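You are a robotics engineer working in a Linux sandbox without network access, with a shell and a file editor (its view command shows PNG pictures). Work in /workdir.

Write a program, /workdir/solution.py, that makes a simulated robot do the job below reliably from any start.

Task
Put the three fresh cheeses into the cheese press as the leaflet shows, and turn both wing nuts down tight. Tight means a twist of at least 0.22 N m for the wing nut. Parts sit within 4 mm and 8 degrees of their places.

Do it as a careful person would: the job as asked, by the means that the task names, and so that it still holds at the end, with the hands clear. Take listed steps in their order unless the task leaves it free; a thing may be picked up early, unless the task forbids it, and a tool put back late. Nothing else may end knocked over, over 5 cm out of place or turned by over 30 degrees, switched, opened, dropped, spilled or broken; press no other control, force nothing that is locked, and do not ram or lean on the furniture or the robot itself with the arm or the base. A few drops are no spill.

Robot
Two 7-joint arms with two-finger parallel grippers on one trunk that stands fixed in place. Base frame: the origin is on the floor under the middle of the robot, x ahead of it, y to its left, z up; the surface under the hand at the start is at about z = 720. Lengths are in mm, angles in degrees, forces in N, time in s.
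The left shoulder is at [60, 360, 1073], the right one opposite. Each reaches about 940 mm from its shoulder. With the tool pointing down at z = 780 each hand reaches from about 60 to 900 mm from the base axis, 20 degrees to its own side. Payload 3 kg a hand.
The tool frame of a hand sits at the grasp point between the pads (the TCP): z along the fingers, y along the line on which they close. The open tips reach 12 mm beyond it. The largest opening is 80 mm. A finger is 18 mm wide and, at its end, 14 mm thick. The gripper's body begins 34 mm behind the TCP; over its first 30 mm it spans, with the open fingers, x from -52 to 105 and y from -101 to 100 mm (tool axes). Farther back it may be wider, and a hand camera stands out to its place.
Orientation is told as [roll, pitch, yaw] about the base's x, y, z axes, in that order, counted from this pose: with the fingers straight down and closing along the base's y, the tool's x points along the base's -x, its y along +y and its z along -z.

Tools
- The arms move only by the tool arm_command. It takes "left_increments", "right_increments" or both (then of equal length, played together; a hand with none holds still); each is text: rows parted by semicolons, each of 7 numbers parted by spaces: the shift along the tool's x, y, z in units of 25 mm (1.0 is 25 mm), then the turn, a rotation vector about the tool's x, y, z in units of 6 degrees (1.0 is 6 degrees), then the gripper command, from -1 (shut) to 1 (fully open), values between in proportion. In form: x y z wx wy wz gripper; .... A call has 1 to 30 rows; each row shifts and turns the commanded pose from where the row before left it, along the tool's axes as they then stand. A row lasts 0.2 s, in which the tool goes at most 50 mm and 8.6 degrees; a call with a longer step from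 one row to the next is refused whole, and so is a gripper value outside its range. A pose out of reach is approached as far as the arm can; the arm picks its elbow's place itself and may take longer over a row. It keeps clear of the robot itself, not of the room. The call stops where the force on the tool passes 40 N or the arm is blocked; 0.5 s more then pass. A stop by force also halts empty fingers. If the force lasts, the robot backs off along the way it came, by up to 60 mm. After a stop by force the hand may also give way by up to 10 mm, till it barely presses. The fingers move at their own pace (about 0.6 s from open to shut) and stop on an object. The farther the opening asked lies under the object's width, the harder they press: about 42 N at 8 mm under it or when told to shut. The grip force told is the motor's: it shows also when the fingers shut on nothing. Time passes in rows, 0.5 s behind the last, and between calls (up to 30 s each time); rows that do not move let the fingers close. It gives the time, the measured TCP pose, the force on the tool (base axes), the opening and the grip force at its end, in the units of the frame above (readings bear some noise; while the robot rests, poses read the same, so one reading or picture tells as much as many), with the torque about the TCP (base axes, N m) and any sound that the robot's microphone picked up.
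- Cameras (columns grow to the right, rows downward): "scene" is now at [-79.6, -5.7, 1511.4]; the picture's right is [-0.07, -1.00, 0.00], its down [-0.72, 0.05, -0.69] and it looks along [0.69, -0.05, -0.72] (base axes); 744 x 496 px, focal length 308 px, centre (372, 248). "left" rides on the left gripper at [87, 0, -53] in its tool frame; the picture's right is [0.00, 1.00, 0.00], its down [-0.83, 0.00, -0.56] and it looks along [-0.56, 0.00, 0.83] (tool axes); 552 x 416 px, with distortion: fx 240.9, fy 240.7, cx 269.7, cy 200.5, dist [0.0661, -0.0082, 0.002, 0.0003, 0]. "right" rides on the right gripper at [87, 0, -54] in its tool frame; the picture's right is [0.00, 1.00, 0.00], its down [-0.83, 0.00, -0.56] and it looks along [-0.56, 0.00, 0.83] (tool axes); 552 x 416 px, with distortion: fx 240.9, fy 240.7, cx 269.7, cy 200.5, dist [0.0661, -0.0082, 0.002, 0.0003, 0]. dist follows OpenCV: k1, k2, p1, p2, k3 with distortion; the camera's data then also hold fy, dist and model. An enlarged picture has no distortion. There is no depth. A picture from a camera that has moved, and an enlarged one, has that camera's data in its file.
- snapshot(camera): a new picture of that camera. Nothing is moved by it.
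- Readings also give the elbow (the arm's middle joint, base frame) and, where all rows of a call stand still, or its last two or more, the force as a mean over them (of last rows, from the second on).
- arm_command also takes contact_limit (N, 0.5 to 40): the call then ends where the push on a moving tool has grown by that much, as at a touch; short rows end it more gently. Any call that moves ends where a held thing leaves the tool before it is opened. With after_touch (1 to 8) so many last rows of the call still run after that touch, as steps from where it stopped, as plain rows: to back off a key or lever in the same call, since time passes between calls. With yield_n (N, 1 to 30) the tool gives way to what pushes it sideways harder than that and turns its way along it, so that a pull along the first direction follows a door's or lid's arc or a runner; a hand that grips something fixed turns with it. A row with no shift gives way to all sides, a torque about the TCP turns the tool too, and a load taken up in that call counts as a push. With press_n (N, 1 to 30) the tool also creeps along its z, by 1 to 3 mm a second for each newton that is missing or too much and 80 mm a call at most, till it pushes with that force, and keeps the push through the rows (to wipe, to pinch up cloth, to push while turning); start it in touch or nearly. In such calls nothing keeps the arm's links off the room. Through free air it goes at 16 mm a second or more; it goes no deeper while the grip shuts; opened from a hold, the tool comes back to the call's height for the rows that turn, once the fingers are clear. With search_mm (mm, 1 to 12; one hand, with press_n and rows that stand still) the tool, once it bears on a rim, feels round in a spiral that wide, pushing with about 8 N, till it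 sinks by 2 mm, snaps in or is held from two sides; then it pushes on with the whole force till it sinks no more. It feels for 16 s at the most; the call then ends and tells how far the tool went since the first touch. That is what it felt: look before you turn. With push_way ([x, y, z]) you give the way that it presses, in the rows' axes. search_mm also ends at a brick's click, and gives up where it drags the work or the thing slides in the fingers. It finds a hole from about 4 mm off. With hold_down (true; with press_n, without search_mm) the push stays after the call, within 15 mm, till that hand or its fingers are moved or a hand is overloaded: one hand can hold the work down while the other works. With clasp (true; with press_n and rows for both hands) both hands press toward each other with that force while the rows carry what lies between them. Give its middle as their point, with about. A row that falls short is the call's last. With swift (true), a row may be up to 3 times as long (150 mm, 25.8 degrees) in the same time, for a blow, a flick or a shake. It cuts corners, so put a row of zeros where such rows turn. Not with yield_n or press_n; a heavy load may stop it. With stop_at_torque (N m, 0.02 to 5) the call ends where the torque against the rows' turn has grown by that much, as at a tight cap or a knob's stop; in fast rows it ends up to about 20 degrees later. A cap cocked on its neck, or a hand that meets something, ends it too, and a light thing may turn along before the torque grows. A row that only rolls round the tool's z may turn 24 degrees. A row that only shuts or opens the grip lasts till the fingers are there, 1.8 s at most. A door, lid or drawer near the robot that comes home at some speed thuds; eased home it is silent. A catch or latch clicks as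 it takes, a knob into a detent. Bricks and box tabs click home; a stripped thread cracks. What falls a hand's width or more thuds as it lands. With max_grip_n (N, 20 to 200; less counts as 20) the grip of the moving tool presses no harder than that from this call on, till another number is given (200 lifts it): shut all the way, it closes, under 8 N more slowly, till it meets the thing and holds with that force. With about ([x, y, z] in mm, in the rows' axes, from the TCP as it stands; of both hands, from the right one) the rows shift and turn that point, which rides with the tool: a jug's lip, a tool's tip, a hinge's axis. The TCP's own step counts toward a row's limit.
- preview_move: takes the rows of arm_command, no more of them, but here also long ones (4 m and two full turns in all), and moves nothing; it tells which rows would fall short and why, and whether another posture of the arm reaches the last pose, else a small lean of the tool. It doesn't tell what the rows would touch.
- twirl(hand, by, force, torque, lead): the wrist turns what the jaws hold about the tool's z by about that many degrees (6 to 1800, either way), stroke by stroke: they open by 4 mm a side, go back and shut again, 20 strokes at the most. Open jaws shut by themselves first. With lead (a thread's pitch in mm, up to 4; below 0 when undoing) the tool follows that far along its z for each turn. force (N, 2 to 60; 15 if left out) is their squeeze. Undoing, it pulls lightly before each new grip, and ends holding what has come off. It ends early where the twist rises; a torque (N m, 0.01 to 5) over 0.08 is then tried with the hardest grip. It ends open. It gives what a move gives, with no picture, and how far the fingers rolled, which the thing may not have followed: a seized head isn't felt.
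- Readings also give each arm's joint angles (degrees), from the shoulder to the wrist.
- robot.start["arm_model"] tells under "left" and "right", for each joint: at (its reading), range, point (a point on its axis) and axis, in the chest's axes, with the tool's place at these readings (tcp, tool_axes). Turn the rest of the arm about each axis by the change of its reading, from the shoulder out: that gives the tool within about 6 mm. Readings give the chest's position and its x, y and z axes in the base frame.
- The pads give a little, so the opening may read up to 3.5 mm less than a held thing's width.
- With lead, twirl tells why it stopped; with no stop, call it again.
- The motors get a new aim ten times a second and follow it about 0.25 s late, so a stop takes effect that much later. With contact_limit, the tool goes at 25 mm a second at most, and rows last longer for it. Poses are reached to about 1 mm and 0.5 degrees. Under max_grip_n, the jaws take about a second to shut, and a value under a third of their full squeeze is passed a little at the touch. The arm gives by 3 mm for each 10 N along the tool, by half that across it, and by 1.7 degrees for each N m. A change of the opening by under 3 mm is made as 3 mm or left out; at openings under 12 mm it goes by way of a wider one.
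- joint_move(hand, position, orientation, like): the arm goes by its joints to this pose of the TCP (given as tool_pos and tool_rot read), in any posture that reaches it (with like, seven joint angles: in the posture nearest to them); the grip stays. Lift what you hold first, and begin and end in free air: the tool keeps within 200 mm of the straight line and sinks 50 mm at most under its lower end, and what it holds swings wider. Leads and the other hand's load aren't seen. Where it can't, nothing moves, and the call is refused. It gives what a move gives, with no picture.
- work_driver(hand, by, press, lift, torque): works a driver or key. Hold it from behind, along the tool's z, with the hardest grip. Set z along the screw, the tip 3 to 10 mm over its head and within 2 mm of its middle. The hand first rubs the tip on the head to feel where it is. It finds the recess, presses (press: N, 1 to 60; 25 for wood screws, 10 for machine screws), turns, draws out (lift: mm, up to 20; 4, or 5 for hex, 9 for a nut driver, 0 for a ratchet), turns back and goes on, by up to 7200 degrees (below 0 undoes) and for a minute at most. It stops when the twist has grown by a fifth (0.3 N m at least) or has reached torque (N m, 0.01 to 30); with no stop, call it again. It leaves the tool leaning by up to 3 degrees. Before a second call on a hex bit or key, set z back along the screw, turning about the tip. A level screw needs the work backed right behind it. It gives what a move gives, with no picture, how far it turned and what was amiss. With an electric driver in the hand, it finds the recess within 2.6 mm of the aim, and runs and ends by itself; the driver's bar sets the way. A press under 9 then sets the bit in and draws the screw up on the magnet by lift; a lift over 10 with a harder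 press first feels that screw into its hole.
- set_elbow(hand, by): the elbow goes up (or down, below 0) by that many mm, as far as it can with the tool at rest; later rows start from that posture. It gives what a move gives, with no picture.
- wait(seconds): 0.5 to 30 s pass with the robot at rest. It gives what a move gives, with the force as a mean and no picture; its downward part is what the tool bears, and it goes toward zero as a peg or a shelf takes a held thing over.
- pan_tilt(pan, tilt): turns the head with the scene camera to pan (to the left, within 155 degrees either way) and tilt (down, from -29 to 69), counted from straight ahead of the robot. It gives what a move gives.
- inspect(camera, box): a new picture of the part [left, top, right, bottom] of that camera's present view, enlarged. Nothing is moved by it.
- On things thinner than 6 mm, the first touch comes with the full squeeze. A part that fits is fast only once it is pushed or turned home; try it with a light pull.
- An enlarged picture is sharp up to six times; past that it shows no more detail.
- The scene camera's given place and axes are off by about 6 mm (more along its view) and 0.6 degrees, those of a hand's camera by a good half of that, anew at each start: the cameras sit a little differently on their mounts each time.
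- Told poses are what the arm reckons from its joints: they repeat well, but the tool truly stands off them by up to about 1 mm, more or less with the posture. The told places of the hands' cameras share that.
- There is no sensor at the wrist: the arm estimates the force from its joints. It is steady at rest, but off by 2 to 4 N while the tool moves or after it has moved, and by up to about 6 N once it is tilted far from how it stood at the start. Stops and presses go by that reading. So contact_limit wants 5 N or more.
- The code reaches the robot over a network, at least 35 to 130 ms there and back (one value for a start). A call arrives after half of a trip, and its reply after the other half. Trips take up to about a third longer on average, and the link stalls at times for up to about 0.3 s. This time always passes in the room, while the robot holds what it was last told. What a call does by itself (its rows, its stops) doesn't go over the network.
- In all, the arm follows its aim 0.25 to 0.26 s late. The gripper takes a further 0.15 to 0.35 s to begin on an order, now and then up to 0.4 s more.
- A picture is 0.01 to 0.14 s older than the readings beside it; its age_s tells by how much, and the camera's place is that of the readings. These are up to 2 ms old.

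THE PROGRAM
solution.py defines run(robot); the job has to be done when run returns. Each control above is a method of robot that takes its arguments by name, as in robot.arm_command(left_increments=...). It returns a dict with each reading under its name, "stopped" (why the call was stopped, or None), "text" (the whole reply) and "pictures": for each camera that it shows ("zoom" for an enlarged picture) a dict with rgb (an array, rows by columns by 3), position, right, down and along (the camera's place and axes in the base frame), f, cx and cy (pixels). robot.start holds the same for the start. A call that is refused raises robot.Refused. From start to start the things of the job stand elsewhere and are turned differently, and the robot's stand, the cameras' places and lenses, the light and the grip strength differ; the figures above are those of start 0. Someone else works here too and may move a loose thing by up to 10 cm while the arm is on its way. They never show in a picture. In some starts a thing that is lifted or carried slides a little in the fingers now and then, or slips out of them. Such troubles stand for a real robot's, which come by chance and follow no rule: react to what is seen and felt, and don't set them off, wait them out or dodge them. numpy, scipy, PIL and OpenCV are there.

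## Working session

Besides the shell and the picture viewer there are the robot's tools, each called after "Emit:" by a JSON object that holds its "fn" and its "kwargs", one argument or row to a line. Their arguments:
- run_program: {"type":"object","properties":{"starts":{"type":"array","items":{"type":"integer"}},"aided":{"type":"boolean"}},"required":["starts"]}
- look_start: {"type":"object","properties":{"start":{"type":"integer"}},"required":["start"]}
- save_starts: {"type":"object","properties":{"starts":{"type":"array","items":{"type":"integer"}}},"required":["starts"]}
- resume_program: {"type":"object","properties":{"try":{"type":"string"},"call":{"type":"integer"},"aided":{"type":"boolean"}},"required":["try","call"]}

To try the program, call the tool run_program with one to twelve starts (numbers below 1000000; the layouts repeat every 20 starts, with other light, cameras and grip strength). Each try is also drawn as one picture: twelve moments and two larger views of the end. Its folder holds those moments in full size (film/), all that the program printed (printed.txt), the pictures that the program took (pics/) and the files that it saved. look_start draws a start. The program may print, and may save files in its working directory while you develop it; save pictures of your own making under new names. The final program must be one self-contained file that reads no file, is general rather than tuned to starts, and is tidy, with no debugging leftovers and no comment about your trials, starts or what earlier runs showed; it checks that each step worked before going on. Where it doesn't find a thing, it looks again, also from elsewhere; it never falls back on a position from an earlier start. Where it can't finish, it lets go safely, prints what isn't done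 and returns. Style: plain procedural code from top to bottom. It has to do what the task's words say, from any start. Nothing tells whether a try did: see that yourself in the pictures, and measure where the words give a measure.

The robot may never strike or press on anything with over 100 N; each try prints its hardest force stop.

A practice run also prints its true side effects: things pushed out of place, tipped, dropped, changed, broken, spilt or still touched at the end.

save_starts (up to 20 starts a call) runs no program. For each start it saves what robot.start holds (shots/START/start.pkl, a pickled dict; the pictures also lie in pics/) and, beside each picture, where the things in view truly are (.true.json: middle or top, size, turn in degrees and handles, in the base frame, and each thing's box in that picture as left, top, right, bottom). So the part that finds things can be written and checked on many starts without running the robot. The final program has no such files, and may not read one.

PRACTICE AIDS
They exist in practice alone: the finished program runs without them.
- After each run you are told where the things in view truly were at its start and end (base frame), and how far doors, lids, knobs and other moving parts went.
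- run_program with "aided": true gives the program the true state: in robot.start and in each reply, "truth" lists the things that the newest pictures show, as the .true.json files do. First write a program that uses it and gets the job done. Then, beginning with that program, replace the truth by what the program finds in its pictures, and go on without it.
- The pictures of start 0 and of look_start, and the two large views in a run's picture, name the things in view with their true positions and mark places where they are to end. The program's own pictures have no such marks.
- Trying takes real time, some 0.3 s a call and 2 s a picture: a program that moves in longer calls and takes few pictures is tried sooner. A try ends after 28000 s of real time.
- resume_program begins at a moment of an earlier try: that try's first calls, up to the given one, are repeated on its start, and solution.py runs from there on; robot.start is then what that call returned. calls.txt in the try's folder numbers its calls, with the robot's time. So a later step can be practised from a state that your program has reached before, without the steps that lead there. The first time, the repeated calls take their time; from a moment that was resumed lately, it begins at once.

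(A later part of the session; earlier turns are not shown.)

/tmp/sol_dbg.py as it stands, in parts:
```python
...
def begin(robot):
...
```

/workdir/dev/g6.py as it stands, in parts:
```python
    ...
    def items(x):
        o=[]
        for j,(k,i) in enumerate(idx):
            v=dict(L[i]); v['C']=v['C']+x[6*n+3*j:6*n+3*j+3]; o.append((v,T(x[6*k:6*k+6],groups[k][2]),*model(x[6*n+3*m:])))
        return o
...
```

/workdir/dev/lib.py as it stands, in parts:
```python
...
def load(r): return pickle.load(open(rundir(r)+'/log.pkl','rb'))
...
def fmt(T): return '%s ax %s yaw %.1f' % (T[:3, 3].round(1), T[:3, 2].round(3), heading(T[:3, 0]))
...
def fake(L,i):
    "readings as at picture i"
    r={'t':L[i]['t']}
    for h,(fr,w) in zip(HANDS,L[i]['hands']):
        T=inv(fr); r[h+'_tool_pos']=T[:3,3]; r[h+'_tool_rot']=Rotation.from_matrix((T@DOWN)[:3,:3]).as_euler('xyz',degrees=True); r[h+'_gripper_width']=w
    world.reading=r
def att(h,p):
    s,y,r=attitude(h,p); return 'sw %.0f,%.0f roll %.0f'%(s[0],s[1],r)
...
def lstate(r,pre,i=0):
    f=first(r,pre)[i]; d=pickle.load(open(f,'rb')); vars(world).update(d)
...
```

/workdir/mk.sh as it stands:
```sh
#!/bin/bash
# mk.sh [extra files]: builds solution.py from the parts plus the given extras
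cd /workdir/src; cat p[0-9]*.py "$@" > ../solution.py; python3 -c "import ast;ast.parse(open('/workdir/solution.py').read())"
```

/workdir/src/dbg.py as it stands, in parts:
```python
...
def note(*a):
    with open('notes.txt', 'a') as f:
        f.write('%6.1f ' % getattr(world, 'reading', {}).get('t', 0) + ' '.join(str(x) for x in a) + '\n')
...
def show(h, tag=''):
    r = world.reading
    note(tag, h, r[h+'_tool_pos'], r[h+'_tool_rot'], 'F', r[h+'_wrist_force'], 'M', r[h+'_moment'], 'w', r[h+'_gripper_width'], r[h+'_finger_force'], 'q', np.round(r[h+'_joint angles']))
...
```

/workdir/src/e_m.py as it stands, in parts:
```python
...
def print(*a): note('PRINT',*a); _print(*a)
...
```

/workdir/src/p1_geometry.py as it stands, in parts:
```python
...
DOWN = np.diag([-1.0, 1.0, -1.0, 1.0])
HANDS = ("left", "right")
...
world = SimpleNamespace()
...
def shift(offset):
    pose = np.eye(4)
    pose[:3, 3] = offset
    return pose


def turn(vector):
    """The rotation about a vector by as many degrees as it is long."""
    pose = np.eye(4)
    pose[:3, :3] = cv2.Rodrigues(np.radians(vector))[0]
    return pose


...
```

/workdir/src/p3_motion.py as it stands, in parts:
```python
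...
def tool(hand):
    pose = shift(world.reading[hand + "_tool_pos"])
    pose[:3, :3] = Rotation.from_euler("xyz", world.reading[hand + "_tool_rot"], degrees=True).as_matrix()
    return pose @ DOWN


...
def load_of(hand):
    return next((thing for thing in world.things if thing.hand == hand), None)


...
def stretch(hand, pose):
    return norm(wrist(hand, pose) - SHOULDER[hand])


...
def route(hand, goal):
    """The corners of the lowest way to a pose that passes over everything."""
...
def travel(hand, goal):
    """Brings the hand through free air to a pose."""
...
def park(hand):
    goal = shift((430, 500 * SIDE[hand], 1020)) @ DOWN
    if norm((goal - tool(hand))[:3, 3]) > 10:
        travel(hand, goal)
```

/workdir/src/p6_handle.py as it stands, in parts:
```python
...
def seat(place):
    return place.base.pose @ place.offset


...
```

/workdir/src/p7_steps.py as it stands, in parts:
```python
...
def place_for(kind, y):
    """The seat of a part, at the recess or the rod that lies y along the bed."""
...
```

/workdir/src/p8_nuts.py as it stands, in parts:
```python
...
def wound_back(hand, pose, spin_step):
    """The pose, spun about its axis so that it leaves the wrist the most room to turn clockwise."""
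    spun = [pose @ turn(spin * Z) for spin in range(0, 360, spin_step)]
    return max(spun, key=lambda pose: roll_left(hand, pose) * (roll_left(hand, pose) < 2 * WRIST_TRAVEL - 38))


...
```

```bash
cd /workdir; cat src/p8_nuts.py src/p9_main.py src/dbg.py src/e_m.py src/e_n.py; cat dev/lib.py dev/ed.py dev/sum.py dev/see.py; ls dev runs bak
```

```text
# ---------------------------------------------------------------- screwing the wing nuts

PITCH, PAST_WINGS, LOOSE_HEIGHT = 1.25, 52, 1.2
TWIST = 0.5


def roll(hand, by, step=22.5, **options):
    """Turns the tool about its own axis, clockwise as seen from above; returns why it stopped early, or None."""
    count = max(1, int(np.ceil(abs(by) / step)))
    poses = [turn(by * row / count * Z) for row in range(count + 1)]
    return command("arm_command", **rows_along(hand, poses), **options)["stopped"]


def roll_left(hand, pose):
    """How far the wrist can still turn clockwise."""
    return attitude(hand, pose)[2] + WRIST_TRAVEL - 20


def wound_back(hand, pose, spin_step):
    """The pose, spun about its axis so that it leaves the wrist the most room to turn clockwise."""
    spun = [pose @ turn(spin * Z) for spin in range(0, 360, spin_step)]
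    return max(spun, key=lambda pose: roll_left(hand, pose) * (roll_left(hand, pose) < 2 * WRIST_TRAVEL - 38))


def over_seat(nut):
    return apply(inv(the("bed").pose), nut.pose[:3, 3])[2] - NUT_SEAT


def on_rod(nut, place):
    return norm((nut.pose - seat(place))[:2, 3]) < 4 and -4 < over_seat(nut) < place.entry + 1


def centre_on_rod(nut, place):
    spin = heading((inv(seat(place)) @ nut.pose)[:3, 0])
    nut.pose = seat(place) @ shift(over_seat(nut) * Z) @ turn(spin * Z)


def catch_thread(hand, place):
    """Sets the held nut on a rod and turns it until a light pull no longer lifts it; returns whether it is fast."""
    nut = load_of(hand)
    for _ in range(3):
        if not on_rod(nut, place):
            pose = wound_back(hand, seat(place) @ inv(nut.grasp), 10)
            move(hand, line_up(hand, place, inv(seat(place)) @ pose), 1.5, contact_limit=5)
        for _ in range(3):
            if over_seat(nut) > 9:
                roll(hand, 30, 6, press_n=4)
        if over_seat(nut) > 11:
            roll(hand, 0, press_n=8, search_mm=2)
        if over_seat(nut) < 11:
            roll(hand, roll_left(hand, tool(hand)), 15, press_n=4, stop_at_torque=TWIST)
        check_load(hand)
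        if move(hand, shift(18 * Z) @ tool(hand), 1, contact_limit=6) and over_seat(nut) < 11:
            return True
    return False


def take_hub(hand, nut):
    """Opens past the wings, winds the wrist back and grips the nut's hub, with the fingers just behind its wings."""
    pose = wound_back(hand, nut.pose @ HUB, 180)
    if opening(hand) < PAST_WINGS - 3:
        set_jaws(hand, PAST_WINGS)
    back = roll_left(hand, tool(hand)) - roll_left(hand, pose)
    if abs(back) > 8:
        roll(hand, back)
    move(hand, pose, 5, contact_limit=10)
    set_jaws(hand, 0, 35)
    if not squeezing(hand) or opening(hand) > 24:
        leave_nut(hand)
        raise Trouble("the fingers have missed the nut's hub")


def leave_nut(hand):
    set_jaws(hand, PAST_WINGS)
    move(hand, shift(50 * Z) @ tool(hand), 12)


def stroke(hand, nut, most, step, **options):
    """Grips a nut anew and turns it on; returns how far the hand went, and whether the twist stopped it."""
    take_hub(hand, nut)
    before = tool(hand)
    stopped = roll(hand, min(most, roll_left(hand, before)), step, stop_at_torque=TWIST, **options)
    turned = roll_left(hand, before) - roll_left(hand, tool(hand))
    followed = max(0, turned - 12) if stopped else turned
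    nut.pose = nut.pose @ shift(-PITCH * followed / 360 * Z) @ turn(-followed * Z)
    return turned, bool(stopped)


def run_down(hand, nut):
    """Spins a nut down to just over the beam."""
    while over_seat(nut) > LOOSE_HEIGHT:
        if stroke(hand, nut, 180, 22.5, press_n=3)[1]:
            break


def see_on_rod(hand, nut):
    """Brings the open hand over a nut on its rod, and measures how high the nut stands and how it is turned."""
    park(OTHER[hand])
    set_jaws(hand, PAST_WINGS)
    travel(hand, shift(40 * Z) @ wound_back(hand, nut.pose @ HUB, 180))
    view = picture_of(hand, middle("nut", nut.pose), 42)
    poses = [nut.pose @ turn(spin * Z) for spin in range(-90, 90, 10)]
    pose, score = best_fit("nut", poses, [view], 12, (2, 2, 1.5, 0.1, 0.1, 5), [nut])
    if score < 0.45:
        raise Trouble("the nut is not seen on its rod")
    nut.pose = pose
    return score


def start_nut(y):
    """Brings a nut onto a rod, unless one has dropped onto it, and spins it down."""
    place = place_for("nut", y)
    if any(on_rod(nut, place) for nut in things_of("nut", True)):
        return
    nut = next((nut for nut in things_of("nut", False) if on_rod(nut, place) and lean(nut.pose) < 20), None)
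    if nut:
        hand = nearer_hand(nut.pose[:3, 3])
        centre_on_rod(nut, place)
        see_on_rod(hand, nut)
        take_hub(hand, nut)
        nut.hand, nut.grasp = hand, inv(tool(hand)) @ nut.pose
    else:
        hand = fetch("nut", place)
        nut = load_of(hand)
    if not catch_thread(hand, place):
        raise Trouble("the nut does not take the thread")
    look_at_load(hand)
    centre_on_rod(nut, place)
    nut.hand, nut.placed = None, True
    run_down(hand, nut)
    leave_nut(hand)


def tighten():
    """Turns the nuts down by turns, until neither gives way to the twist any more."""
    firm = 0
    for nut in sorted(things_of("nut"), key=lambda nut: nut.pose[1, 3]) * 10:
        hand = nearer_hand(nut.pose[:3, 3])
        see_on_rod(hand, nut)
        if over_seat(nut) > LOOSE_HEIGHT + 1:
            run_down(hand, nut)
        turned, stopped = stroke(hand, nut, 120, 4)
        firm = firm + 1 if stopped and turned < 24 and over_seat(nut) < 3 else 0
        if not stopped:
            stroke(hand, nut, 120, 4)
        leave_nut(hand)
        if firm == 2:
            return
    raise Trouble("the nuts do not come tight")


# ---------------------------------------------------------------- the job

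def get_ready():
    for hand in HANDS:
        park(hand)
    for hand in HANDS:
        calibrate(hand)
    find_press()
    world.bed_start = the("bed").pose


def find_parts():
    survey()
    if missing():
        raise Trouble(f"a {missing()[0]} is not in sight")


def recover(setbacks):
    """Empties the hands and looks for whatever has gone astray; after several setbacks, also for the press."""
    for hand in HANDS:
        if load_of(hand):
            check_load(hand)
            set_aside(hand)
    for hand in HANDS:
        park(hand)
        set_jaws(hand, 80)
    if things_of("leaflet"):
        if setbacks % 3 == 0:
            find_bed_again()
        if not things_of("beam"):
            find_beam(world.lost_at)
        for kind in missing():
            find_again(kind, world.lost_at)
        if missing():
            raise Trouble(f"a {missing()[0]} is not in sight")


def withdraw(hand):
    """Sets down what the hand still holds, and takes the hand clear of the press."""
    try:
        if load_of(hand):
            move(hand, shift((world.table + 10 - tool(hand)[2, 3]) * Z) @ tool(hand), 5, contact_limit=6)
            let_go(hand)
        park(hand)
    except Trouble as trouble:
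        print(trouble)


def run(robot):
    begin(robot)
    steps = [("find the press", get_ready), ("find the parts", find_parts),
             ("clear the beam away", clear_beam_away), ("draw the bed near", draw_bed_near)]
    steps += [(f"put the {where} {kind} in", partial(put_in, kind, y)) for kind in ("mould", "cheese", "follower")
              for where, y in (("right", RECESSES[0]), ("left", RECESSES[2]), ("middle", RECESSES[1]))]
    steps += [("put the beam on", partial(put_in, "beam"))]
    steps += [(f"start the {where} nut", partial(start_nut, y)) for where, y in zip(("right", "left"), RODS)]
    steps += [("tighten the nuts", tighten)]
    setbacks = 0
    while steps and setbacks < 10:
        try:
            if setbacks:
                recover(setbacks)
            steps[0][1]()
            steps, setbacks = steps[1:], 0
        except Trouble as trouble:
            print(f"{steps[0][0]}: {trouble}")
            setbacks += 1
    for hand in HANDS:
        withdraw(hand)
    print("Not done: " + ", ".join(name for name, _ in steps) if steps else "The press is filled and both nuts are tight.")


# ================= development aids
import pickle, time, os
np.set_printoptions(precision=2, suppress=True, linewidth=200)
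LOG = []
_T0 = time.process_time()
np.set_printoptions(legacy='1.25')
def note(*a):
    with open('notes.txt', 'a') as f:
        f.write('%6.1f ' % getattr(world, 'reading', {}).get('t', 0) + ' '.join(str(x) for x in a) + '\n')
def fmt(T):
    return '%s ax %s yaw %.1f' % (T[:3, 3].round(1), T[:3, 2].round(3), heading(T[:3, 0]))
def show(h, tag=''):
    r = world.reading
    note(tag, h, r[h+'_tool_pos'], r[h+'_tool_rot'], 'F', r[h+'_wrist_force'], 'M', r[h+'_moment'], 'w', r[h+'_gripper_width'], r[h+'_finger_force'], 'q', np.round(r[h+'_joint angles']))
_command = command
NCALL = [0]
def command(name, **a):
    r = _command(name, **a)
    NCALL[0] += 1
    if r.get('stopped'): note('  STOP', name, r['stopped'][:110])
    if 'truth' in r and r.get('pictures'): world.truth = r['truth']
    return r
_make_view = make_view
def make_view(picture, pose):
    v = _make_view(picture, pose); v.raw = {k: picture[k] for k in ('f', 'cx', 'cy')}; return v
_picture_of = picture_of
def picture_of(camera, point, radius):
    v = _picture_of(camera, point, radius)
    v.index = len(LOG)
    LOG.append(dict(v.raw, png=cv2.imencode('.png', v.rgb)[1], pose=v.pose, hands=v.hands, camera=camera, point=np.array(point), radius=radius,
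                    truth=getattr(world, 'truth', None), t=world.reading['t'], things=[(t.kind, t.pose.copy(), t.placed, t.hand) for t in world.things], mount=world.mount[camera]))
    return v
def dump():
    pickle.dump(LOG, open('log.pkl', 'wb'))
    note('cpu', round(time.process_time() - _T0), 'calls', NCALL[0], 'pics', len(LOG))
def true_of(name):
    return [t for t in getattr(world, 'truth', []) if name in t['name']]
NAME={'bed':'bed','beam':'beam','board':'draining','leaflet':'leaflet','mould':'mould','cheese':'fresh','follower':'follower','nut':'nut'}
def terr(kind,pose):
    c=middle(kind,pose); ts=true_of(NAME[kind])
    if not ts: return ''
    t=min(ts,key=lambda t:norm(c[:2]-t['centre'][:2])); return 'ERR %s tilt %.1f/%s'%((c-t['centre']).round(1),lean(pose),t.get('tilt'))
def traced(name, fn):
    f=globals()[name]
    def g(*a,**k):
        pre=fn[0](*a,**k) if isinstance(fn,tuple) else None
        r=f(*a,**k)
        note(name, fn[1](pre,r,*a,**k) if isinstance(fn,tuple) else fn(r,*a,**k))
        return r
    globals()[name]=g
def dd(a,b):
    c=inv(a)@b; return '%s %s'%((b-a)[:3,3].round(1),turn_of(b@inv(a)).round(1))
traced('examine',(lambda t,v:t.pose.copy(),lambda p,r,t,v:'%s #%d %.2f d %s %s'%(t.kind,v[0].index,r,dd(p,t.pose),terr(t.kind,t.pose))))
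traced('fit_load',(lambda h,v:load_of(h).pose.copy(),lambda p,r,h,v:'#%d %.2f d %s %s'%(v[0].index,r,dd(p,load_of(h).pose),terr(load_of(h).kind,load_of(h).pose))))
traced('fit_base',(lambda t,v:t.pose.copy(),lambda p,r,t,v:'%s %.2f d %s %s'%(t.kind,r,dd(p,t.pose),terr(t.kind,t.pose))))
traced('choose',lambda r,t,p:'%s->%s none cpu %.0f'%(t and t[0].kind,p and (p[0].base.kind,round(lean(p[0].offset))),time.process_time()-_T0) if r is None else '->%s %s %s at %s lean %.0f hold %s %.0f w %s %s cpu %.0f'%((p[0].base.kind,round(lean(p[0].offset))),r[0],r[1].kind,r[1].pose[:3,3].round(),lean(r[1].pose),r[2][:3,3].round(),180-lean(r[2]),r[3],att(r[0],r[1].pose@r[2]),time.process_time()-_T0))
traced('grip',lambda r,h,t,w:'%.1f %.1f'%(opening(h),world.reading[h+'_finger_force']))
traced('line_up',lambda r,h,p,o:att(h,r))
traced('sits_right',lambda r,h,t:'%s %s'%(r,terr(t.kind,t.pose)))
def save(tag):
    pickle.dump(dict(ncall=NCALL[0],**{k:v for k,v in vars(world).items() if k not in('robot','reading')}),open(tag+'.pkl','wb')); note('SAVE',tag,'call',NCALL[0])
def restore(robot,path):
    d=pickle.load(open(path,'rb')); NCALL[0]=d.pop('ncall'); vars(world).update(d); world.robot=robot; world.reading=robot.start
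    for l in world.lens.values():
        if 'size' not in l: l['size']=np.array(l['rgb'].shape[1::-1]); l['rgb']=None
    if 'left_tool_pos' not in robot.start: command('wait',seconds=.5)
def att(h,p):
    s,y,r=attitude(h,p); return 'sw %.0f,%.0f roll %.0f'%(s[0],s[1],r)
traced('fit_rods',(lambda v,s:the('bed').pose.copy(),lambda p,r,v,s:'%.2f d %s'%(r,dd(p,the('bed').pose))))
traced('catch_thread',lambda r,h,p:'%s h %.1f'%(r,over_seat(load_of(h))))
def brief(h):
    r=world.reading; return '%s F %s w %s'%(r[h+'_tool_pos'],r[h+'_wrist_force'],r[h+'_gripper_width'])
traced('stroke',lambda r,h,n,m,s,**k:'%s %.0f %s h %.1f %s'%(h,r[0],r[1],over_seat(n),brief(h)))
traced('see_on_rod',(lambda h,n:n.pose.copy(),lambda p,r,h,n:'%.2f d %s h %.1f %s'%(r,dd(p,n.pose),over_seat(n),terr('nut',n.pose))))
traced('find_bed_again',(lambda:the('bed').pose.copy(),lambda p,r:'d %s %s beyond %.0f'%(dd(p,the('bed').pose),terr('bed',the('bed').pose),beyond_reach(the('bed').pose))))
traced('find_press',lambda r:'%s beam %s beyond %.0f'%(terr('bed',the('bed').pose),terr('beam',the('beam').pose),beyond_reach(the('bed').pose)))
traced('survey',lambda r:'missing %s'%missing())
traced('find_again',lambda r,k,p:'%s missing %s'%(k,missing()))
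traced('find_on_press',lambda r,k,p:'%s %.2f %s'%(k,r,[terr(k,t.pose) for t in things_of(k)[-1:]]))
traced('find_beam',lambda r,p:'%.2f %s'%(r,terr('beam',the('beam').pose)))
_follow=follow
def follow(hand,path,**k):
    n=len(path); a=tool(hand)[:3,3]; r=_follow(hand,path,**k)
    if r and 'left the tool' in r: note('  SLIP',hand,load_of(hand) and load_of(hand).kind,'rows',n,'from',a.round(),'at',tool(hand)[:3,3].round(),'to',path[-1][:3,3].round(),'F',world.reading[hand+'_finger_force'],world.reading['text'][-150:].replace('\n',' ') if 'thud' in world.reading['text'] else '')
    e=world.reading[hand+'_elbow']
    if e[2]<950: note('  LOW ELBOW',hand,e,tool(hand)[:3,3].round())
    return r
_print=print
def print(*a): note('PRINT',*a); _print(*a)
def staged(name):
    f=globals()[name]
    def g(*a):
        tag='%s_%s_%d'%(name,'_'.join(str(x) for x in a),NCALL[0]); save(tag); note('real %.0f'%(time.time()-_W0))
        return f(*a)
    globals()[name]=g
_W0=time.time()
for _n in ('put_in','start_nut','tighten','recover','draw_bed_near','clear_beam_away'): staged(_n)
_run=run
def run(robot):
    try: _run(robot)
    finally: dump(); note('real %.0f'%(time.time()-_W0))
def run(robot):
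    begin(robot); get_ready(); find_parts(); save('parts')
    for i,y in enumerate(RODS):
        for k in range(5):
            try:
                if k: recover(k)
                hand=fetch('nut',place_for('nut',y)); nut=load_of(hand)
                note('GOT NUT',terr('nut',nut.pose)); set_aside(hand); nut.placed=True; break
            except Trouble as t: print(t)
    dump(); note('real %.0f'%(time.time()-_W0))
import glob,pickle,sys
for _f in sorted(glob.glob('/workdir/src/p[0-9]*.py')): exec(compile(open(_f).read(),_f,'exec'))
np.set_printoptions(precision=2,suppress=True,linewidth=200)
world.things=[]; world.table=720.; world.middle=shift((770,0,720))
def rundir(r):
    return sorted(glob.glob(f'/workdir/runs/{r}*'))[0]
def load(r): return pickle.load(open(rundir(r)+'/log.pkl','rb'))
def rgb(p): return cv2.imdecode(p['png'],1)
def toview(p):
    v=make_view(dict(p,rgb=rgb(p)),p['pose']); v.hands=p['hands']; return v
def gain(im): return np.clip(im*(240/np.percentile(im,99.5)),0,255).astype(np.uint8)
def draw(im,v,kind,pose,col=(255,0,255),ignore=()):
    e=facing_edges(kind,pose,v)
    for q in project(v,apply(pose,e[:,:3])):
        if np.abs(q).max()<2000: cv2.circle(im,tuple(int(z) for z in np.round(q*16)),18,col,-1,cv2.LINE_AA,4)
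def mont(ims,cols,out='/workdir/a.png',size=(400,300),labels=None):
    o=[cv2.resize(im,size,interpolation=cv2.INTER_AREA) for im in ims]
    for im,l in zip(o,labels or []): cv2.putText(im,str(l),(4,16),0,.5,(255,255,0),1,cv2.LINE_AA)
    while len(o)%cols: o.append(np.zeros_like(o[0]))
    cv2.imwrite(out,np.vstack([np.hstack(o[i:i+cols]) for i in range(0,len(o),cols)])[:,:,::-1])
def fmt(T): return '%s ax %s yaw %.1f' % (T[:3, 3].round(1), T[:3, 2].round(3), heading(T[:3, 0]))
def state(r,tag):
    d=pickle.load(open(rundir(r)+'/'+tag+'.pkl','rb')); vars(world).update(d)
def fake(L,i):
    "readings as at picture i"
    r={'t':L[i]['t']}
    for h,(fr,w) in zip(HANDS,L[i]['hands']):
        T=inv(fr); r[h+'_tool_pos']=T[:3,3]; r[h+'_tool_rot']=Rotation.from_matrix((T@DOWN)[:3,:3]).as_euler('xyz',degrees=True); r[h+'_gripper_width']=w
    world.reading=r
def att(h,p):
    s,y,r=attitude(h,p); return 'sw %.0f,%.0f roll %.0f'%(s[0],s[1],r)
def first(r,pre):
    fs=sorted(glob.glob(rundir(r)+'/'+pre+'*.pkl'),key=lambda f:int(f[:-4].split('_')[-1])); return fs
def lstate(r,pre,i=0):
    f=first(r,pre)[i]; d=pickle.load(open(f,'rb')); vars(world).update(d)
def offline():
    global in_reach,park
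    in_reach=lambda h,g:True
    park=lambda h:None
world.mount={h:shift((87,0,-53)) for h in HANDS}
def sub(f,a,b):
    s=open('/workdir/src/'+f).read(); assert s.count(a)==1,(f,a,s.count(a)); open('/workdir/src/'+f,'w').write(s.replace(a,b))
def cut(f,a,z,b):
    "replace from a up to (not including) z"
    s=open('/workdir/src/'+f).read(); assert s.count(a)==1,(f,a,s.count(a)); i=s.index(a); j=s.index(z,i+len(a)) if z else len(s); open('/workdir/src/'+f,'w').write(s[:i]+b+s[j:])
import sys,glob,re
for d in sorted(glob.glob('/workdir/runs/%s*'%sys.argv[1]),key=lambda d:int(d.split('start')[-1])):
    try: L=open(d+'/notes.txt').read().split('\n')
    except: continue
    print('==',d.split('/')[-1],L[-3][:60],L[-2][7:])
    low=0
    for l in L:
        if 'LOW ELBOW' in l:
            low+=1
            if low<3: print(l[:150])
            continue
        bad=False
        m=re.search(r'ERR \[([^\]]*)\]',l)
        if m:
            e=[float(x) for x in m.group(1).split()]
            if 'bed' in l or 'find_press' in l: e[2]+=56
            if max(abs(x) for x in e)>4: bad=True
        m=re.match(r'\s*[\d.]+ (examine \w+ #\d+|fit_load #\d+|fit_base \w+|fit_rods|see_on_rod) ([\d.]+)',l)
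        if m and float(m.group(2))<0.5: bad=True
        if bad or 'PRINT' in l or 'SLIP' in l or 'False ERR' in l or 'catch_thread False' in l or 'find_beam' in l or 'find_again' in l or ('STOP' in l and not re.search('as much as was asked|torque grew|left the tool',l)) or "missing ['" in l: print(l[:190])
# see.py run "indices" cols [width] [overlay]
from lib import *
L=load(sys.argv[1]); n=len(L); idx=list(eval(sys.argv[2])); w=int(sys.argv[4]) if len(sys.argv)>4 else 400
ims=[]
for i in idx:
    im=gain(rgb(L[i]))
    if len(sys.argv)>5:
        v=toview(L[i])
        for k,pose,pl,h in L[min(i+1,n-1)]['things'] if sys.argv[5]=='n' else L[i]['things']: draw(im,v,k,pose)
    ims.append(im)
mont(ims,int(sys.argv[3]),size=(w,w*3//4),labels=['%d %s %.0f'%(i,L[i]['camera'][0],L[i]['t']) for i in idx])
bak:
solution_032.py
src_262201

dev:
ba.py
base0.py
cands.pkl
e1.py
e2.py
e3.py
e4.py
ed.py
fing.pkl
fit0.py
fixed.pkl
g1.py
g2.py
g3.py
g4.py
g5.py
g6.py
he.pkl
lib.py
mont.py
see.py
slips.py
sum.py
t1.py
t2.py
t3.py
t4.py
t5.py
t6.py
t7.py
t8.py
t9.py
truth.py
u1.py
u10.py
u2.py
u3.py
u4.py
u5.py
u6.py
u7.py
u8.py
u9.py

runs:
002_start0
003_start0
004_start0
005_start0
005_start13
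005_start5
006_start0
007_start0
008_start101
008_start102
008_start103
008_start104
008_start105
008_start106
008_start107
008_start108
008_start109
008_start110
009_start111
009_start112
009_start113
009_start114
009_start115
009_start116
009_start117
009_start118
009_start119
010_start0
011_start0
012_start0
013_start0
014_start0
015_start0
016_start0
017_start0
018_start0
019_start0
020_start0
021_start0
022_start0
023_start0
024_start0
025_start0
026_start0
027_start0
028_start0
029_start21
029_start22
029_start23
029_start24
030_start21
031_start101
031_start102
031_start21
031_start22
031_start23
031_start24
032_start42
032_start43
032_start44
032_start46
032_start47
032_start50
032_start55
032_start58
033_start103
033_start105
033_start106
033_start108
033_start110
033_start111
033_start113
033_start118
034_start42
034_start44
034_start50
034_start55
```

```bash
cd /workdir; cp -r src bak/src_262345; python3 dev/sum.py 034; ls runs/034_start55; tail -5 runs/034_start55/calls.txt
```

```text
== 034_start42 1286.5 cpu 107 calls 886 pics 189 real 1597
 282.0   SLIP right cheese rows 24 from [ 629. -331.  819.] at [ 630. -331.  915.] to [ 771. -150.  864.] F 0.0 
 282.0 PRINT put the right cheese in: the cheese has slipped out of the right hand
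 291.2 find_again cheese missing []
 620.3   SLIP right nut rows 30 from [ 821. -461.  795.] at [ 624. -158.  843.] to [570. -77. 752.] F 18.5 1.0]] head pan, tilt: [0.0, 41.6] heard: thud stopped in row 20 (right hand): the h
 620.3 PRINT start the right nut: the nut has slipped out of the right hand
 631.8 find_again nut missing []
 642.3 PRINT start the right nut: no nut can be brought to its place
 688.0   SLIP right nut rows 6 from [ 818. -388.  750.] at [ 818. -388.  788.] to [ 818. -388.  800.] F 0.0 
 688.0 PRINT start the right nut: the nut has slipped out of the right hand
 716.2 find_again nut missing []
 755.8   SLIP right nut rows 28 from [ 826. -386.  796.] at [ 824. -381.  889.] to [569.   0. 744.] F 13.4  1.0]] head pan, tilt: [0.0, 41.6] heard: thud stopped in row 6 (right hand): the h
 755.8 PRINT start the right nut: the nut has slipped out of the right hand
 767.2 find_again nut missing []
 779.1 PRINT start the right nut: no nut can be brought to its place
 996.1   STOP arm_command stopped in row 1 (right hand): it sank and bears again, or is held from two sides; the commanded pose is now t
1095.6 PRINT start the left nut: no nut can be brought to its place
1112.1 PRINT start the left nut: no nut can be brought to its place
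1127.7 PRINT start the left nut: no nut can be brought to its place
1158.4 PRINT start the left nut: no nut can be brought to its place
1174.0 PRINT start the left nut: no nut can be brought to its place
1189.3 PRINT start the left nut: no nut can be brought to its place
1220.0 PRINT start the left nut: no nut can be brought to its place
1235.3 PRINT start the left nut: no nut can be brought to its place
1250.8 PRINT start the left nut: no nut can be brought to its place
1281.3 PRINT start the left nut: no nut can be brought to its place
1286.5 PRINT Not done: start the left nut, tighten the nuts
== 034_start44  945.5 cpu 114 calls 609 pics 139 real 1034
 231.4   SLIP left mould rows 6 from [745. 365. 778.] at [745. 365. 828.] to [745. 365. 828.] F 0.1 
 231.4 PRINT put the left mould in: the mould has slipped out of the left hand
 243.1 find_again mould missing []
 263.9 fit_load #45 0.45 d [  0.1   0.9 -13.8] [-0.  -0.5  0. ] ERR [-0.5  0.8  6.2] tilt 0.4/0
 561.8 fit_base mould 0.36 d [-2.   0.1  0. ] [-0. -0.  0.] ERR [-1.7 -0.6 -0. ] tilt 0.0/0
 565.6 fit_base mould 0.36 d [-0.6 -1.3  0. ] [ 0. -0.  0.] ERR [-2.3 -1.8 -0. ] tilt 0.0/0
 569.2 fit_base mould 0.31 d [ 0.6 -0.4  0. ] [ 0.  0. -0.] ERR [-1.7 -2.3 -0. ] tilt 0.0/0
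 577.2 PRINT put the middle follower in: the mould is not where it was
 667.8   SLIP right beam rows 6 from [ 609. -238.  735.] at [ 609. -238.  785.] to [ 609. -238.  785.] F 0.0 
 667.8 PRINT put the beam on: the beam has slipped out of the right hand
 688.2 find_beam 0.37 ERR [-64.    1.1 114.8] tilt 13.1/0
 699.9 PRINT put the beam on: a beam is not where it was
 718.6 PRINT put the beam on: the beam is not in sight
 761.8 PRINT put the beam on: the beam is not in sight
 784.1 PRINT put the beam on: the beam is not in sight
 807.3 PRINT put the beam on: the beam is not in sight
 851.2 PRINT put the beam on: the beam is not in sight
 873.5 PRINT put the beam on: the beam is not in sight
 895.0 PRINT put the beam on: the beam is not in sight
 937.5 PRINT put the beam on: the beam is not in sight
 945.5 PRINT Not done: put the beam on, start the right nut, start the left nut, tighten the nuts
== 034_start50 1582.9 cpu 88 calls 967 pics 184 real 2311
1026.3 PRINT start the left nut: the left hand does not get to its place
1582.9 PRINT The press is filled and both nuts are tight.
== 034_start55 1825.6 cpu 417 calls 1218 pics 333 real 2512
 148.2   SLIP right mould rows 6 from [638. 212. 783.] at [638. 212. 828.] to [638. 212. 833.] F 0.0 
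 148.2 PRINT put the right mould in: the mould has slipped out of the right hand
 162.9 find_again mould missing []
 178.4 examine mould #32 0.83 d [20.7  4.7 -0.9] [-0.4  3.5 -0. ] ERR [-22.8  -6.8   1. ] tilt 0.4/0
 268.7 PRINT put the middle mould in: a mould is not where it was
 279.7 find_again mould missing []
 483.2   SLIP left follower rows 25 from [778. 416. 815.] at [778. 400. 921.] to [780. -73. 861.] F 29.2 , 1.0]] head pan, tilt: [1.8, 44.0] heard: thud stopped in row 7 (left hand): the hel
 483.2 PRINT put the right follower in: the follower has slipped out of the left hand
 533.3 survey missing ['follower']
 572.1 find_again follower missing ['follower']
 572.1 PRINT put the right follower in: a follower is not in sight
 629.8 survey missing ['follower']
 669.8 find_again follower missing ['follower']
 669.8 PRINT put the right follower in: a follower is not in sight
 745.4 survey missing ['follower']
 782.2 find_again follower missing ['follower']
 782.2 PRINT put the right follower in: a follower is not in sight
 839.2 survey missing ['follower']
 874.9 find_again follower missing ['follower']
 874.9 PRINT put the right follower in: a follower is not in sight
 930.1 find_again follower missing []
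1023.5 PRINT put the middle follower in: a follower is not where it was
1076.0 survey missing ['follower']
1114.8 find_again follower missing ['follower']
1114.8 PRINT put the middle follower in: a follower is not in sight
1171.3 find_again follower missing []
1192.7 PRINT put the middle follower in: a follower is not where it was
1261.9 find_again follower missing []
1284.1 PRINT put the middle follower in: a follower is not where it was
1336.7 survey missing ['follower']
1377.0 find_again follower missing ['follower']
1377.0 PRINT put the middle follower in: a follower is not in sight
1436.2 survey missing ['follower']
1464.5 PRINT put the middle follower in: the right hand does not get to its place
1534.7 survey missing ['follower']
1561.7 PRINT put the middle follower in: the right hand does not get to its place
1612.9 survey missing ['follower']
1642.0 PRINT put the middle follower in: the right hand does not get to its place
1692.4 survey missing ['follower']
1721.4 PRINT put the middle follower in: the right hand does not get to its place
1793.0 survey missing ['follower']
1821.7 PRINT put the middle follower in: the right hand does not get to its place
1825.6 PRINT Not done: put the middle follower in, put the beam on, start the right nut, start the left nut, tighten the nuts
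calls.txt
clear_beam_away__63.pkl
draw_bed_near__87.pkl
film
film.png
log.pkl
notes.txt
pics
printed.txt
put_in_cheese_-78.0_220.pkl
put_in_cheese_0.0_290.pkl
put_in_cheese_78.0_254.pkl
put_in_follower_-78.0_336.pkl
put_in_follower_-78.0_636.pkl
put_in_follower_0.0_698.pkl
put_in_follower_0.0_805.pkl
put_in_follower_0.0_869.pkl
put_in_follower_78.0_670.pkl
put_in_mould_-78.0_108.pkl
put_in_mould_-78.0_87.pkl
put_in_mould_0.0_177.pkl
put_in_mould_0.0_187.pkl
put_in_mould_78.0_144.pkl
recover_1_101.pkl
recover_1_181.pkl
recover_1_353.pkl
recover_1_704.pkl
recover_2_409.pkl
recover_2_762.pkl
recover_3_465.pkl
recover_3_812.pkl
recover_4_535.pkl
recover_4_876.pkl
recover_5_593.pkl
recover_5_934.pkl
recover_6_985.pkl
recover_7_1050.pkl
recover_8_1101.pkl
recover_9_1152.pkl
solution.py
1214 1811.1 s arm_command
1215 1811.2 s inspect
1216 1820.9 s arm_command
1217 1821.7 s arm_command
1218 1825.6 s arm_command
```

View /workdir/start0/pics/000_scene.png

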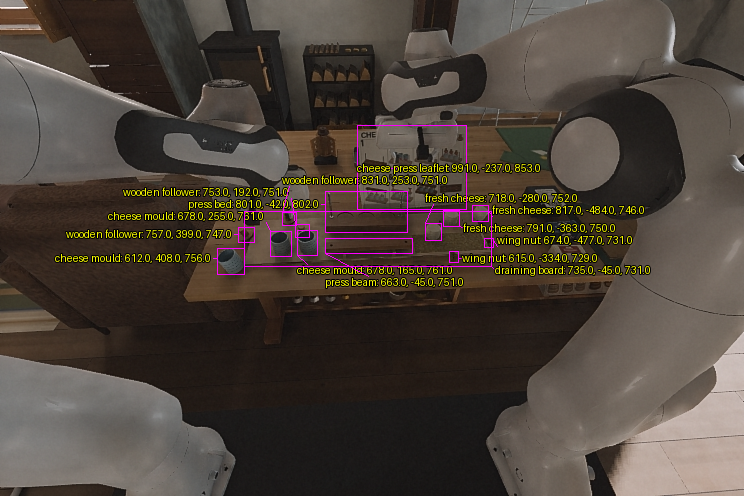

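```bash
cd /workdir; grep -n "SAVE\|real" runs/034_start50/notes.txt | paste - - | awk '{$1=""; print}' | cut -c1-120; grep -n -B14 -A14 "does not get" runs/034_start50/notes.txt | cut -c1-200; awk '$2>1005 && $2<1050' runs/034_start50/calls.txt
```

```text
 75.7 SAVE clear_beam_away__63 call 63 4: 75.7 real 147
 129.7 SAVE draw_bed_near__87 call 87 13: 129.7 real 188
 165.8 SAVE put_in_mould_-78.0_109 call 109 17: 165.8 real 221
 266.0 SAVE put_in_mould_78.0_179 call 179 42: 266.0 real 328
 307.6 SAVE put_in_mould_0.0_208 call 208 54: 307.6 real 361
 397.2 SAVE put_in_cheese_-78.0_271 call 271 77: 397.2 real 456
 434.4 SAVE put_in_cheese_78.0_299 call 299 90: 434.4 real 499
 474.5 SAVE put_in_cheese_0.0_332 call 332 104: 474.5 real 546
 509.3 SAVE put_in_follower_-78.0_360 call 360 117: 509.3 real 586
 543.0 SAVE put_in_follower_78.0_388 call 388 129: 543.0 real 628
 586.8 SAVE put_in_follower_0.0_422 call 422 143: 586.8 real 677
 625.0 SAVE put_in_beam_455 call 455 157: 625.0 real 720
 668.5 SAVE start_nut_-128.0_491 call 491 170: 668.5 real 766
 883.1 SAVE start_nut_128.0_623 call 623 217: 883.1 real 1036
 SAVE recover_1_708 call 708 245:1026.3 real 1169
 SAVE start_nut_128.0_718 call 718 249:1044.5 real 1188
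 SAVE tighten__832 call 832 285:1245.4 real 1636
 real 2311
229- 936.8 choose nut->('bed', 0) none cpu 73
230- 944.2 choose ->('board', 0) left nut at [626. -41. 729.] lean 91 hold [-2.  6. 15.] 55 w 40 sw 17,-31 roll -71 cpu 75
231- 953.5 examine nut #147 0.73 d [1.2 2.3 0.1] [ 0.1 -0.4  0.2] ERR [ 1.7  1.8 -0.6] tilt 91.1/90
232- 955.2 examine nut #148 0.68 d [-0.5 -0.6 -0.1] [-0.2  0.3  0.5] ERR [ 1.2  1.2 -0.6] tilt 90.8/90
233- 964.5 grip 39.4 31.9
234- 966.3 fit_load #149 0.80 d [0.3 0.9 0.6] [-2.  -0.6  0.3] ERR [1.3 0.8 0.7] tilt 90.3/90
235- 973.1 fit_load #150 0.83 d [-0.4  0.7  1. ] [-1.2 -0.5 -3.2] ERR [-1.  -0.3 -0.2] tilt 23.3/24
236- 973.1 line_up sw 3,-30 roll 80
237- 993.1 examine nut #151 0.78 d [ 0.3  0.  -4.3] [ 15.2 -20.6  73.2] ERR [ 1.  -0.3 -0.4] tilt 0.5/0
238- 999.0 choose ->('bed', 0) left nut at [619.  -2. 720.] lean 1 hold [ 0.  0. 15.] 0 w 17 sw 0,1 roll -52 cpu 76
239-1006.3 examine nut #153 0.78 d [ 0.1  2.8 -0. ] [0.  0.  0.4] ERR [ 1.1  2.5 -0.4] tilt 0.6/0
240-1007.8 examine nut #154 0.78 d [-0.2 -0.  -0. ] [0.1 0.  0.2] ERR [ 0.9  2.5 -0.4] tilt 0.6/0
241-1016.9 grip 16.2 31.9
242-1018.7 fit_load #155 0.75 d [-0.1 -0.1 -0. ] [-0.1 -0.2 -0.2] ERR [ 1.5  1.4 -0.9] tilt 0.5/0
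243:1026.3 PRINT start the left nut: the left hand does not get to its place
244-1026.3 SAVE recover_1_708 call 708
245-1026.3 real 1169
246-1030.7 fit_load #156 0.73 d [ 1.2 -0.5  0.4] [0.7 0.6 0.1] ERR [-0.9  0.5 -0.3] tilt 0.8/0
247-1030.7 line_up sw -1,-0 roll 17
248-1044.5 SAVE start_nut_128.0_718 call 718
249-1044.5 real 1188
250-1044.5 choose []->('bed', 0) none cpu 77
251-1052.9 examine nut #157 0.79 d [ 1.4  0.1 -2.3] [  0.8  -0.4 -29.9] ERR [ 0.5 -0.4 -2.3] tilt 0.9/0
252-1052.9 choose nut->('bed', 0) none cpu 78
253-1063.3 choose ->('board', 0) right nut at [623.  78. 718.] lean 1 hold [16.  0. 24.] 0 w 3.6 sw 1,-1 roll 64 cpu 83
254-1072.3 examine nut #159 0.69 d [-0.3  1.4  0. ] [-0.1  0.1 -0.4] ERR [ 0.3  1.  -2.3] tilt 0.8/0
255-1073.8 examine nut #160 0.74 d [-0.8  0.7  0. ] [-0.   0.1 -0.1] ERR [-0.5  1.7 -2.3] tilt 0.8/0
256-1083.2 grip 3.2 32.3
257-1085.0 fit_load #161 0.79 d [ 2.7 -0.6  2.8] [-0.2 -0.5 -0.4] ERR [0.5 1.  0.5] tilt 1.0/1
693 1006.3 s arm_command
694 1006.4 s inspect
695 1007.8 s arm_command
696 1007.9 s inspect
697 1008.8 s arm_command
698 1009.5 s arm_command
699 1010.4 s arm_command
700 1011.1 s arm_command
701 1014.0 s arm_command
702 1015.6 s arm_command
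703 1016.9 s wait
704 1018.7 s arm_command
705 1018.8 s inspect
706 1024.3 s arm_command
707 1025.1 s arm_command
708 1026.3 s arm_command
709 1026.7 s preview_move
710 1030.7 s arm_command
711 1030.8 s inspect
712 1032.4 s arm_command
713 1033.8 s arm_command
714 1034.9 s wait
715 1036.7 s arm_command
716 1041.3 s arm_command
717 1042.9 s arm_command
718 1044.5 s arm_command
719 1044.6 s preview_move
720 1049.3 s arm_command
721 1049.3 s inspect
722 1049.5 s preview_move
```

```bash
cd /workdir; grep -n -B6 -A4 "does not get" runs/034_start55/notes.txt | cut -c1-200 | head -60; awk '$2>1430 && $2<1480' runs/034_start55/calls.txt; python3 - <<'E'
import pickle,glob
f=sorted(glob.glob('/workdir/shots/*/start.pkl'))[0]
d=pickle.load(open(f,'rb'))
print(d.keys()); print(d['arm_model'])
E
```

```text
224-1377.0 find_again follower missing ['follower']
225-1377.0 PRINT put the middle follower in: a follower is not in sight
226-1377.0 SAVE recover_5_934 call 934
227-1377.0 real 1804
228-1436.2 survey missing ['follower']
229-1454.7 find_on_press follower 0.73 ['ERR [-1.8  0.2  0. ] tilt 0.0/0']
230:1464.5 PRINT put the middle follower in: the right hand does not get to its place
231-1464.5 SAVE recover_6_985 call 985
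232-1464.5 real 1946
233-1486.1 find_bed_again d [-0.6 -0.1  0. ] [ 0.  -0.  -0.1] ERR [ -0.8  -0.4 -56. ] tilt 0.0/0 beyond -30
234-1534.7 survey missing ['follower']
235-1552.3 find_on_press follower 0.68 ['ERR [-2.5  0.1  0. ] tilt 0.0/0']
236:1561.7 PRINT put the middle follower in: the right hand does not get to its place
237-1561.7 SAVE recover_7_1050 call 1050
238-1561.7 real 2096
239-1612.9 survey missing ['follower']
240-1630.9 find_on_press follower 0.67 ['ERR [-2.5  0.1  0. ] tilt 0.0/0']
241:1642.0 PRINT put the middle follower in: the right hand does not get to its place
242-1642.0 SAVE recover_8_1101 call 1101
243-1642.0 real 2224
244-1692.4 survey missing ['follower']
245-1710.4 find_on_press follower 0.72 ['ERR [-2.5  0.1  0. ] tilt 0.0/0']
246:1721.4 PRINT put the middle follower in: the right hand does not get to its place
247-1721.4 SAVE recover_9_1152 call 1152
248-1721.4 real 2353
249-1744.6 find_bed_again d [0. 0. 0.] [0. 0. 0.] ERR [ -0.8  -0.4 -56. ] tilt 0.0/0 beyond -30
250-1793.0 survey missing ['follower']
251-1811.1 find_on_press follower 0.73 ['ERR [-2.5  0.1  0. ] tilt 0.0/0']
252:1821.7 PRINT put the middle follower in: the right hand does not get to its place
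253-1825.6 PRINT Not done: put the middle follower in, put the beam on, start the right nut, start the left nut, tighten the nuts
254-1825.6 cpu 417 calls 1218 pics 333
255-1825.6 real 2512
970 1431.5 s arm_command
971 1431.6 s inspect
972 1431.7 s preview_move
973 1434.0 s arm_command
974 1434.1 s inspect
975 1434.2 s preview_move
976 1436.2 s arm_command
977 1436.2 s inspect
978 1447.7 s preview_move
979 1450.5 s arm_command
980 1450.6 s inspect
981 1450.7 s preview_move
982 1454.7 s arm_command
983 1454.7 s inspect
984 1463.8 s arm_command
985 1464.5 s arm_command
986 1465.7 s arm_command
987 1469.5 s arm_command
988 1470.7 s arm_command
989 1470.8 s preview_move
990 1474.3 s arm_command
991 1474.4 s inspect
992 1474.5 s preview_move
993 1476.1 s arm_command
994 1476.1 s inspect
dict_keys(['stopped', 'text', 't', 'left_tool_pos', 'left_tool_rot', 'left_wrist_force', 'left_moment', 'left_gripper_width', 'left_finger_force', 'left_joint angles', 'left_elbow', 'right_tool_pos', 'right_tool_rot', 'right_wrist_force', 'right_moment', 'right_gripper_width', 'right_finger_force', 'right_joint angles', 'right_elbow', 'chest position', 'chest axes', 'head pan, tilt', 'pictures', 'arm_model'])
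{'left': {'at': [14.0, -13.82, 6.45, 137.23, 1.87, 56.59, 19.2], 'range': [[-164.0, 164.0], [-99.0, 99.0], [-164.0, 164.0], [6.0, 174.0], [-164.0, 164.0], [-33.0, 179.0], [-209.0, 119.0]], 'point': [[60.0, 360.0, 0.0], [60.0, 360.0, 0.0], [-13.3, 378.3, 306.8], [61.7, 350.0, 326.4], [406.2, 226.9, 183.4], [406.2, 226.9, 183.4], [489.1, 197.9, 76.3]], 'axis': [[0.0, 0.0, -1.0], [0.2419, 0.9703, 0.0], [0.2318, -0.0578, -0.971], [0.3463, 0.9377, 0.0269], [-0.7874, 0.275, 0.5517], [0.3295, 0.9442, -0.0003], [0.0012, -0.0001, 1.0]], 'slides': [False, False, False, False, False, False, False], 'tcp': [489.0, 197.9, -23.7], 'tool_axes': [[-1.0, 0.0007, 0.0012], [0.0007, 1.0, 0.0001], [-0.0012, 0.0001, -1.0]]}, 'right': {'at': [14.4, 12.82, 4.11, 99.35, -0.98, 67.86, 18.82], 'range': [[-164.0, 164.0], [-99.0, 99.0], [-164.0, 164.0], [6.0, 174.0], [-164.0, 164.0], [-33.0, 179.0], [-209.0, 119.0]], 'point': [[60.0, -360.0, 0.0], [60.0, -360.0, 0.0], [127.9, -342.6, 308.1], [204.2, -316.9, 289.9], [570.8, -193.8, 221.6], [570.8, -193.8, 221.6], [654.1, -165.5, 114.6]], 'axis': [[0.0, 0.0, 1.0], [-0.2486, 0.9686, 0.0], [0.2149, 0.0552, 0.9751], [-0.3156, 0.9488, 0.0159], [0.877, 0.2981, -0.3768], [-0.3218, 0.9468, 0.0], [0.0, 0.0, -1.0]], 'slides': [False, False, False, False, False, False, False], 'tcp': [654.1, -165.4, 14.6], 'tool_axes': [[-1.0, 0.0008, 0.0], [0.0008, 1.0, 0.0], [0.0, 0.0, -1.0]]}}
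```

```bash
cd /workdir/dev; export OMP_NUM_THREADS=1; cat > u11.py <<'E'
exec(open('/workdir/dev/lib.py').read())
L=load('034*start55')
for i,p in enumerate(L):
    if 1430<p['t']<1480:
        fake(L,i)
        print(i,p['t'],p['camera'],[ (tool(h)[:3,3].round(), att(h,tool(h)), round(stretch(h,tool(h)))) for h in HANDS])
lstate('034*start55','recover',8)
i=[i for i,p in enumerate(L) if abs(p['t']-1454.7)<.2][0]; fake(L,i)
goal=shift((430,-500,1020))@DOWN
for c in route('right',goal): print(fmt(c),stretch('right',c))
L=load('034*start50'); fake(L,155); lstate('034*start50','recover',0); fake(L,155)
print(fmt(tool('left')),att('left',tool('left')))
nut=load_of('left'); place=place_for('nut',128.)
pose=wound_back('left',seat(place)@inv(nut.grasp),10); pose=shift((place.entry+9)*Z)@pose
for c in route('left',pose): print(fmt(c),att('left',c),stretch('left',c))
fake(L,156);print(fmt(tool('left')))
E
python3 u11.py
```

```text
260 1431.5 right [(array([ 433.,  500., 1020.]), 'sw 0,0 roll 24', 347), (array([ 786., -172.,  982.]), 'sw -19,-11 roll 61', 651)]
261 1434.0 right [(array([ 433.,  500., 1021.]), 'sw 0,0 roll 24', 347), (array([ 783., -383.,  983.]), 'sw -19,-11 roll 77', 605)]
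262 1436.2 right [(array([ 433.,  500., 1021.]), 'sw 0,0 roll 24', 347), (array([ 605., -382.,  982.]), 'sw -19,-11 roll 77', 431)]
263 1450.5 right [(array([ 433.,  500., 1021.]), 'sw 0,0 roll 24', 347), (array([ 753., -125.,  997.]), 'sw 10,-6 roll 15', 625)]
264 1454.7 right [(array([ 433.,  500., 1021.]), 'sw 0,0 roll 24', 347), (array([730., -42., 999.]), 'sw -8,-9 roll -91', 650)]
265 1474.3 left [(array([716.,  85., 988.]), 'sw -3,4 roll 46', 645), (array([ 427., -499., 1016.]), 'sw 0,-0 roll -24', 339)]
266 1476.1 left [(array([728., 139., 973.]), 'sw -16,-13 roll 39', 565), (array([ 428., -498., 1016.]), 'sw 0,-0 roll -24', 340)]
[ 730.2  -42.2 1020. ] ax [ 0.15 -0.13 -0.98] yaw 159.7 654.1802686120088
[ 430. -500. 1020.] ax [ 0.  0. -1.] yaw 180.0 343.9974674821303
[ 430. -500. 1020.] ax [ 0.  0. -1.] yaw 180.0 343.9974674821303
[618.5   0.2 784.6] ax [-0.01  0.   -1.  ] yaw 50.5 sw 0,1 roll -52
[618.5   0.2 897.5] ax [-0.01  0.   -1.  ] yaw 50.5 sw 0,1 roll -52 579.5594781335107
[775.4  45.3 897.5] ax [-0.  0. -1.] yaw -105.5 sw 0,0 roll 143 694.5429941860808
[775.4  45.3 897.5] ax [-0.  0. -1.] yaw -105.5 sw 0,0 roll 143 694.5429941860808
[621.   76.1 742.8] ax [-0.   -0.01 -1.  ] yaw 125.7
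```

```bash
cd /workdir; cat > src/e_t.py <<'E'
def run(robot):
    begin(robot)
    for h in HANDS: park(h)
    L=pickle.load(open('/workdir/runs/034_start55/log.pkl','rb'))
    def go(h,g,tag):
        try:
            travel(h,g); note('ok',tag)
        except Trouble as t:
            note('FAIL',tag,fmt(g),fmt(tool(h))); note(world.reading['text'][-700:])
        show(h,tag)
    global command
    c0=command
    def command(name,**a):
        r=c0(name,**a)
        if name=='arm_command':
            n=[v.count(';')+1 for k,v in a.items() if 'incre' in k]
            note('   rows',n,r['stopped'],r['text'].split('head pan')[-1][20:300].replace('\n',' | '))
        return r
    for i in (260,261,262,263,264):
        go('right',inv(L[i]['hands'][1][0]),'p%d'%i)
    go('right',shift((430,-500,1020))@DOWN,'park')
    go('right',shift((430,-500,1020))@DOWN,'park')
    go('left',shift((618,0,900))@turn((50.5+180)*Z)@DOWN,'a')
    go('left',shift((775.4,45.3,905))@turn((-105.5+180)*Z)@DOWN,'b')
    go('left',shift((775.4,45.3,905))@turn((-105.5+180)*Z)@DOWN,'b')
E
./mk.sh dbg.py e_t.py
```

```text
(no output)
```

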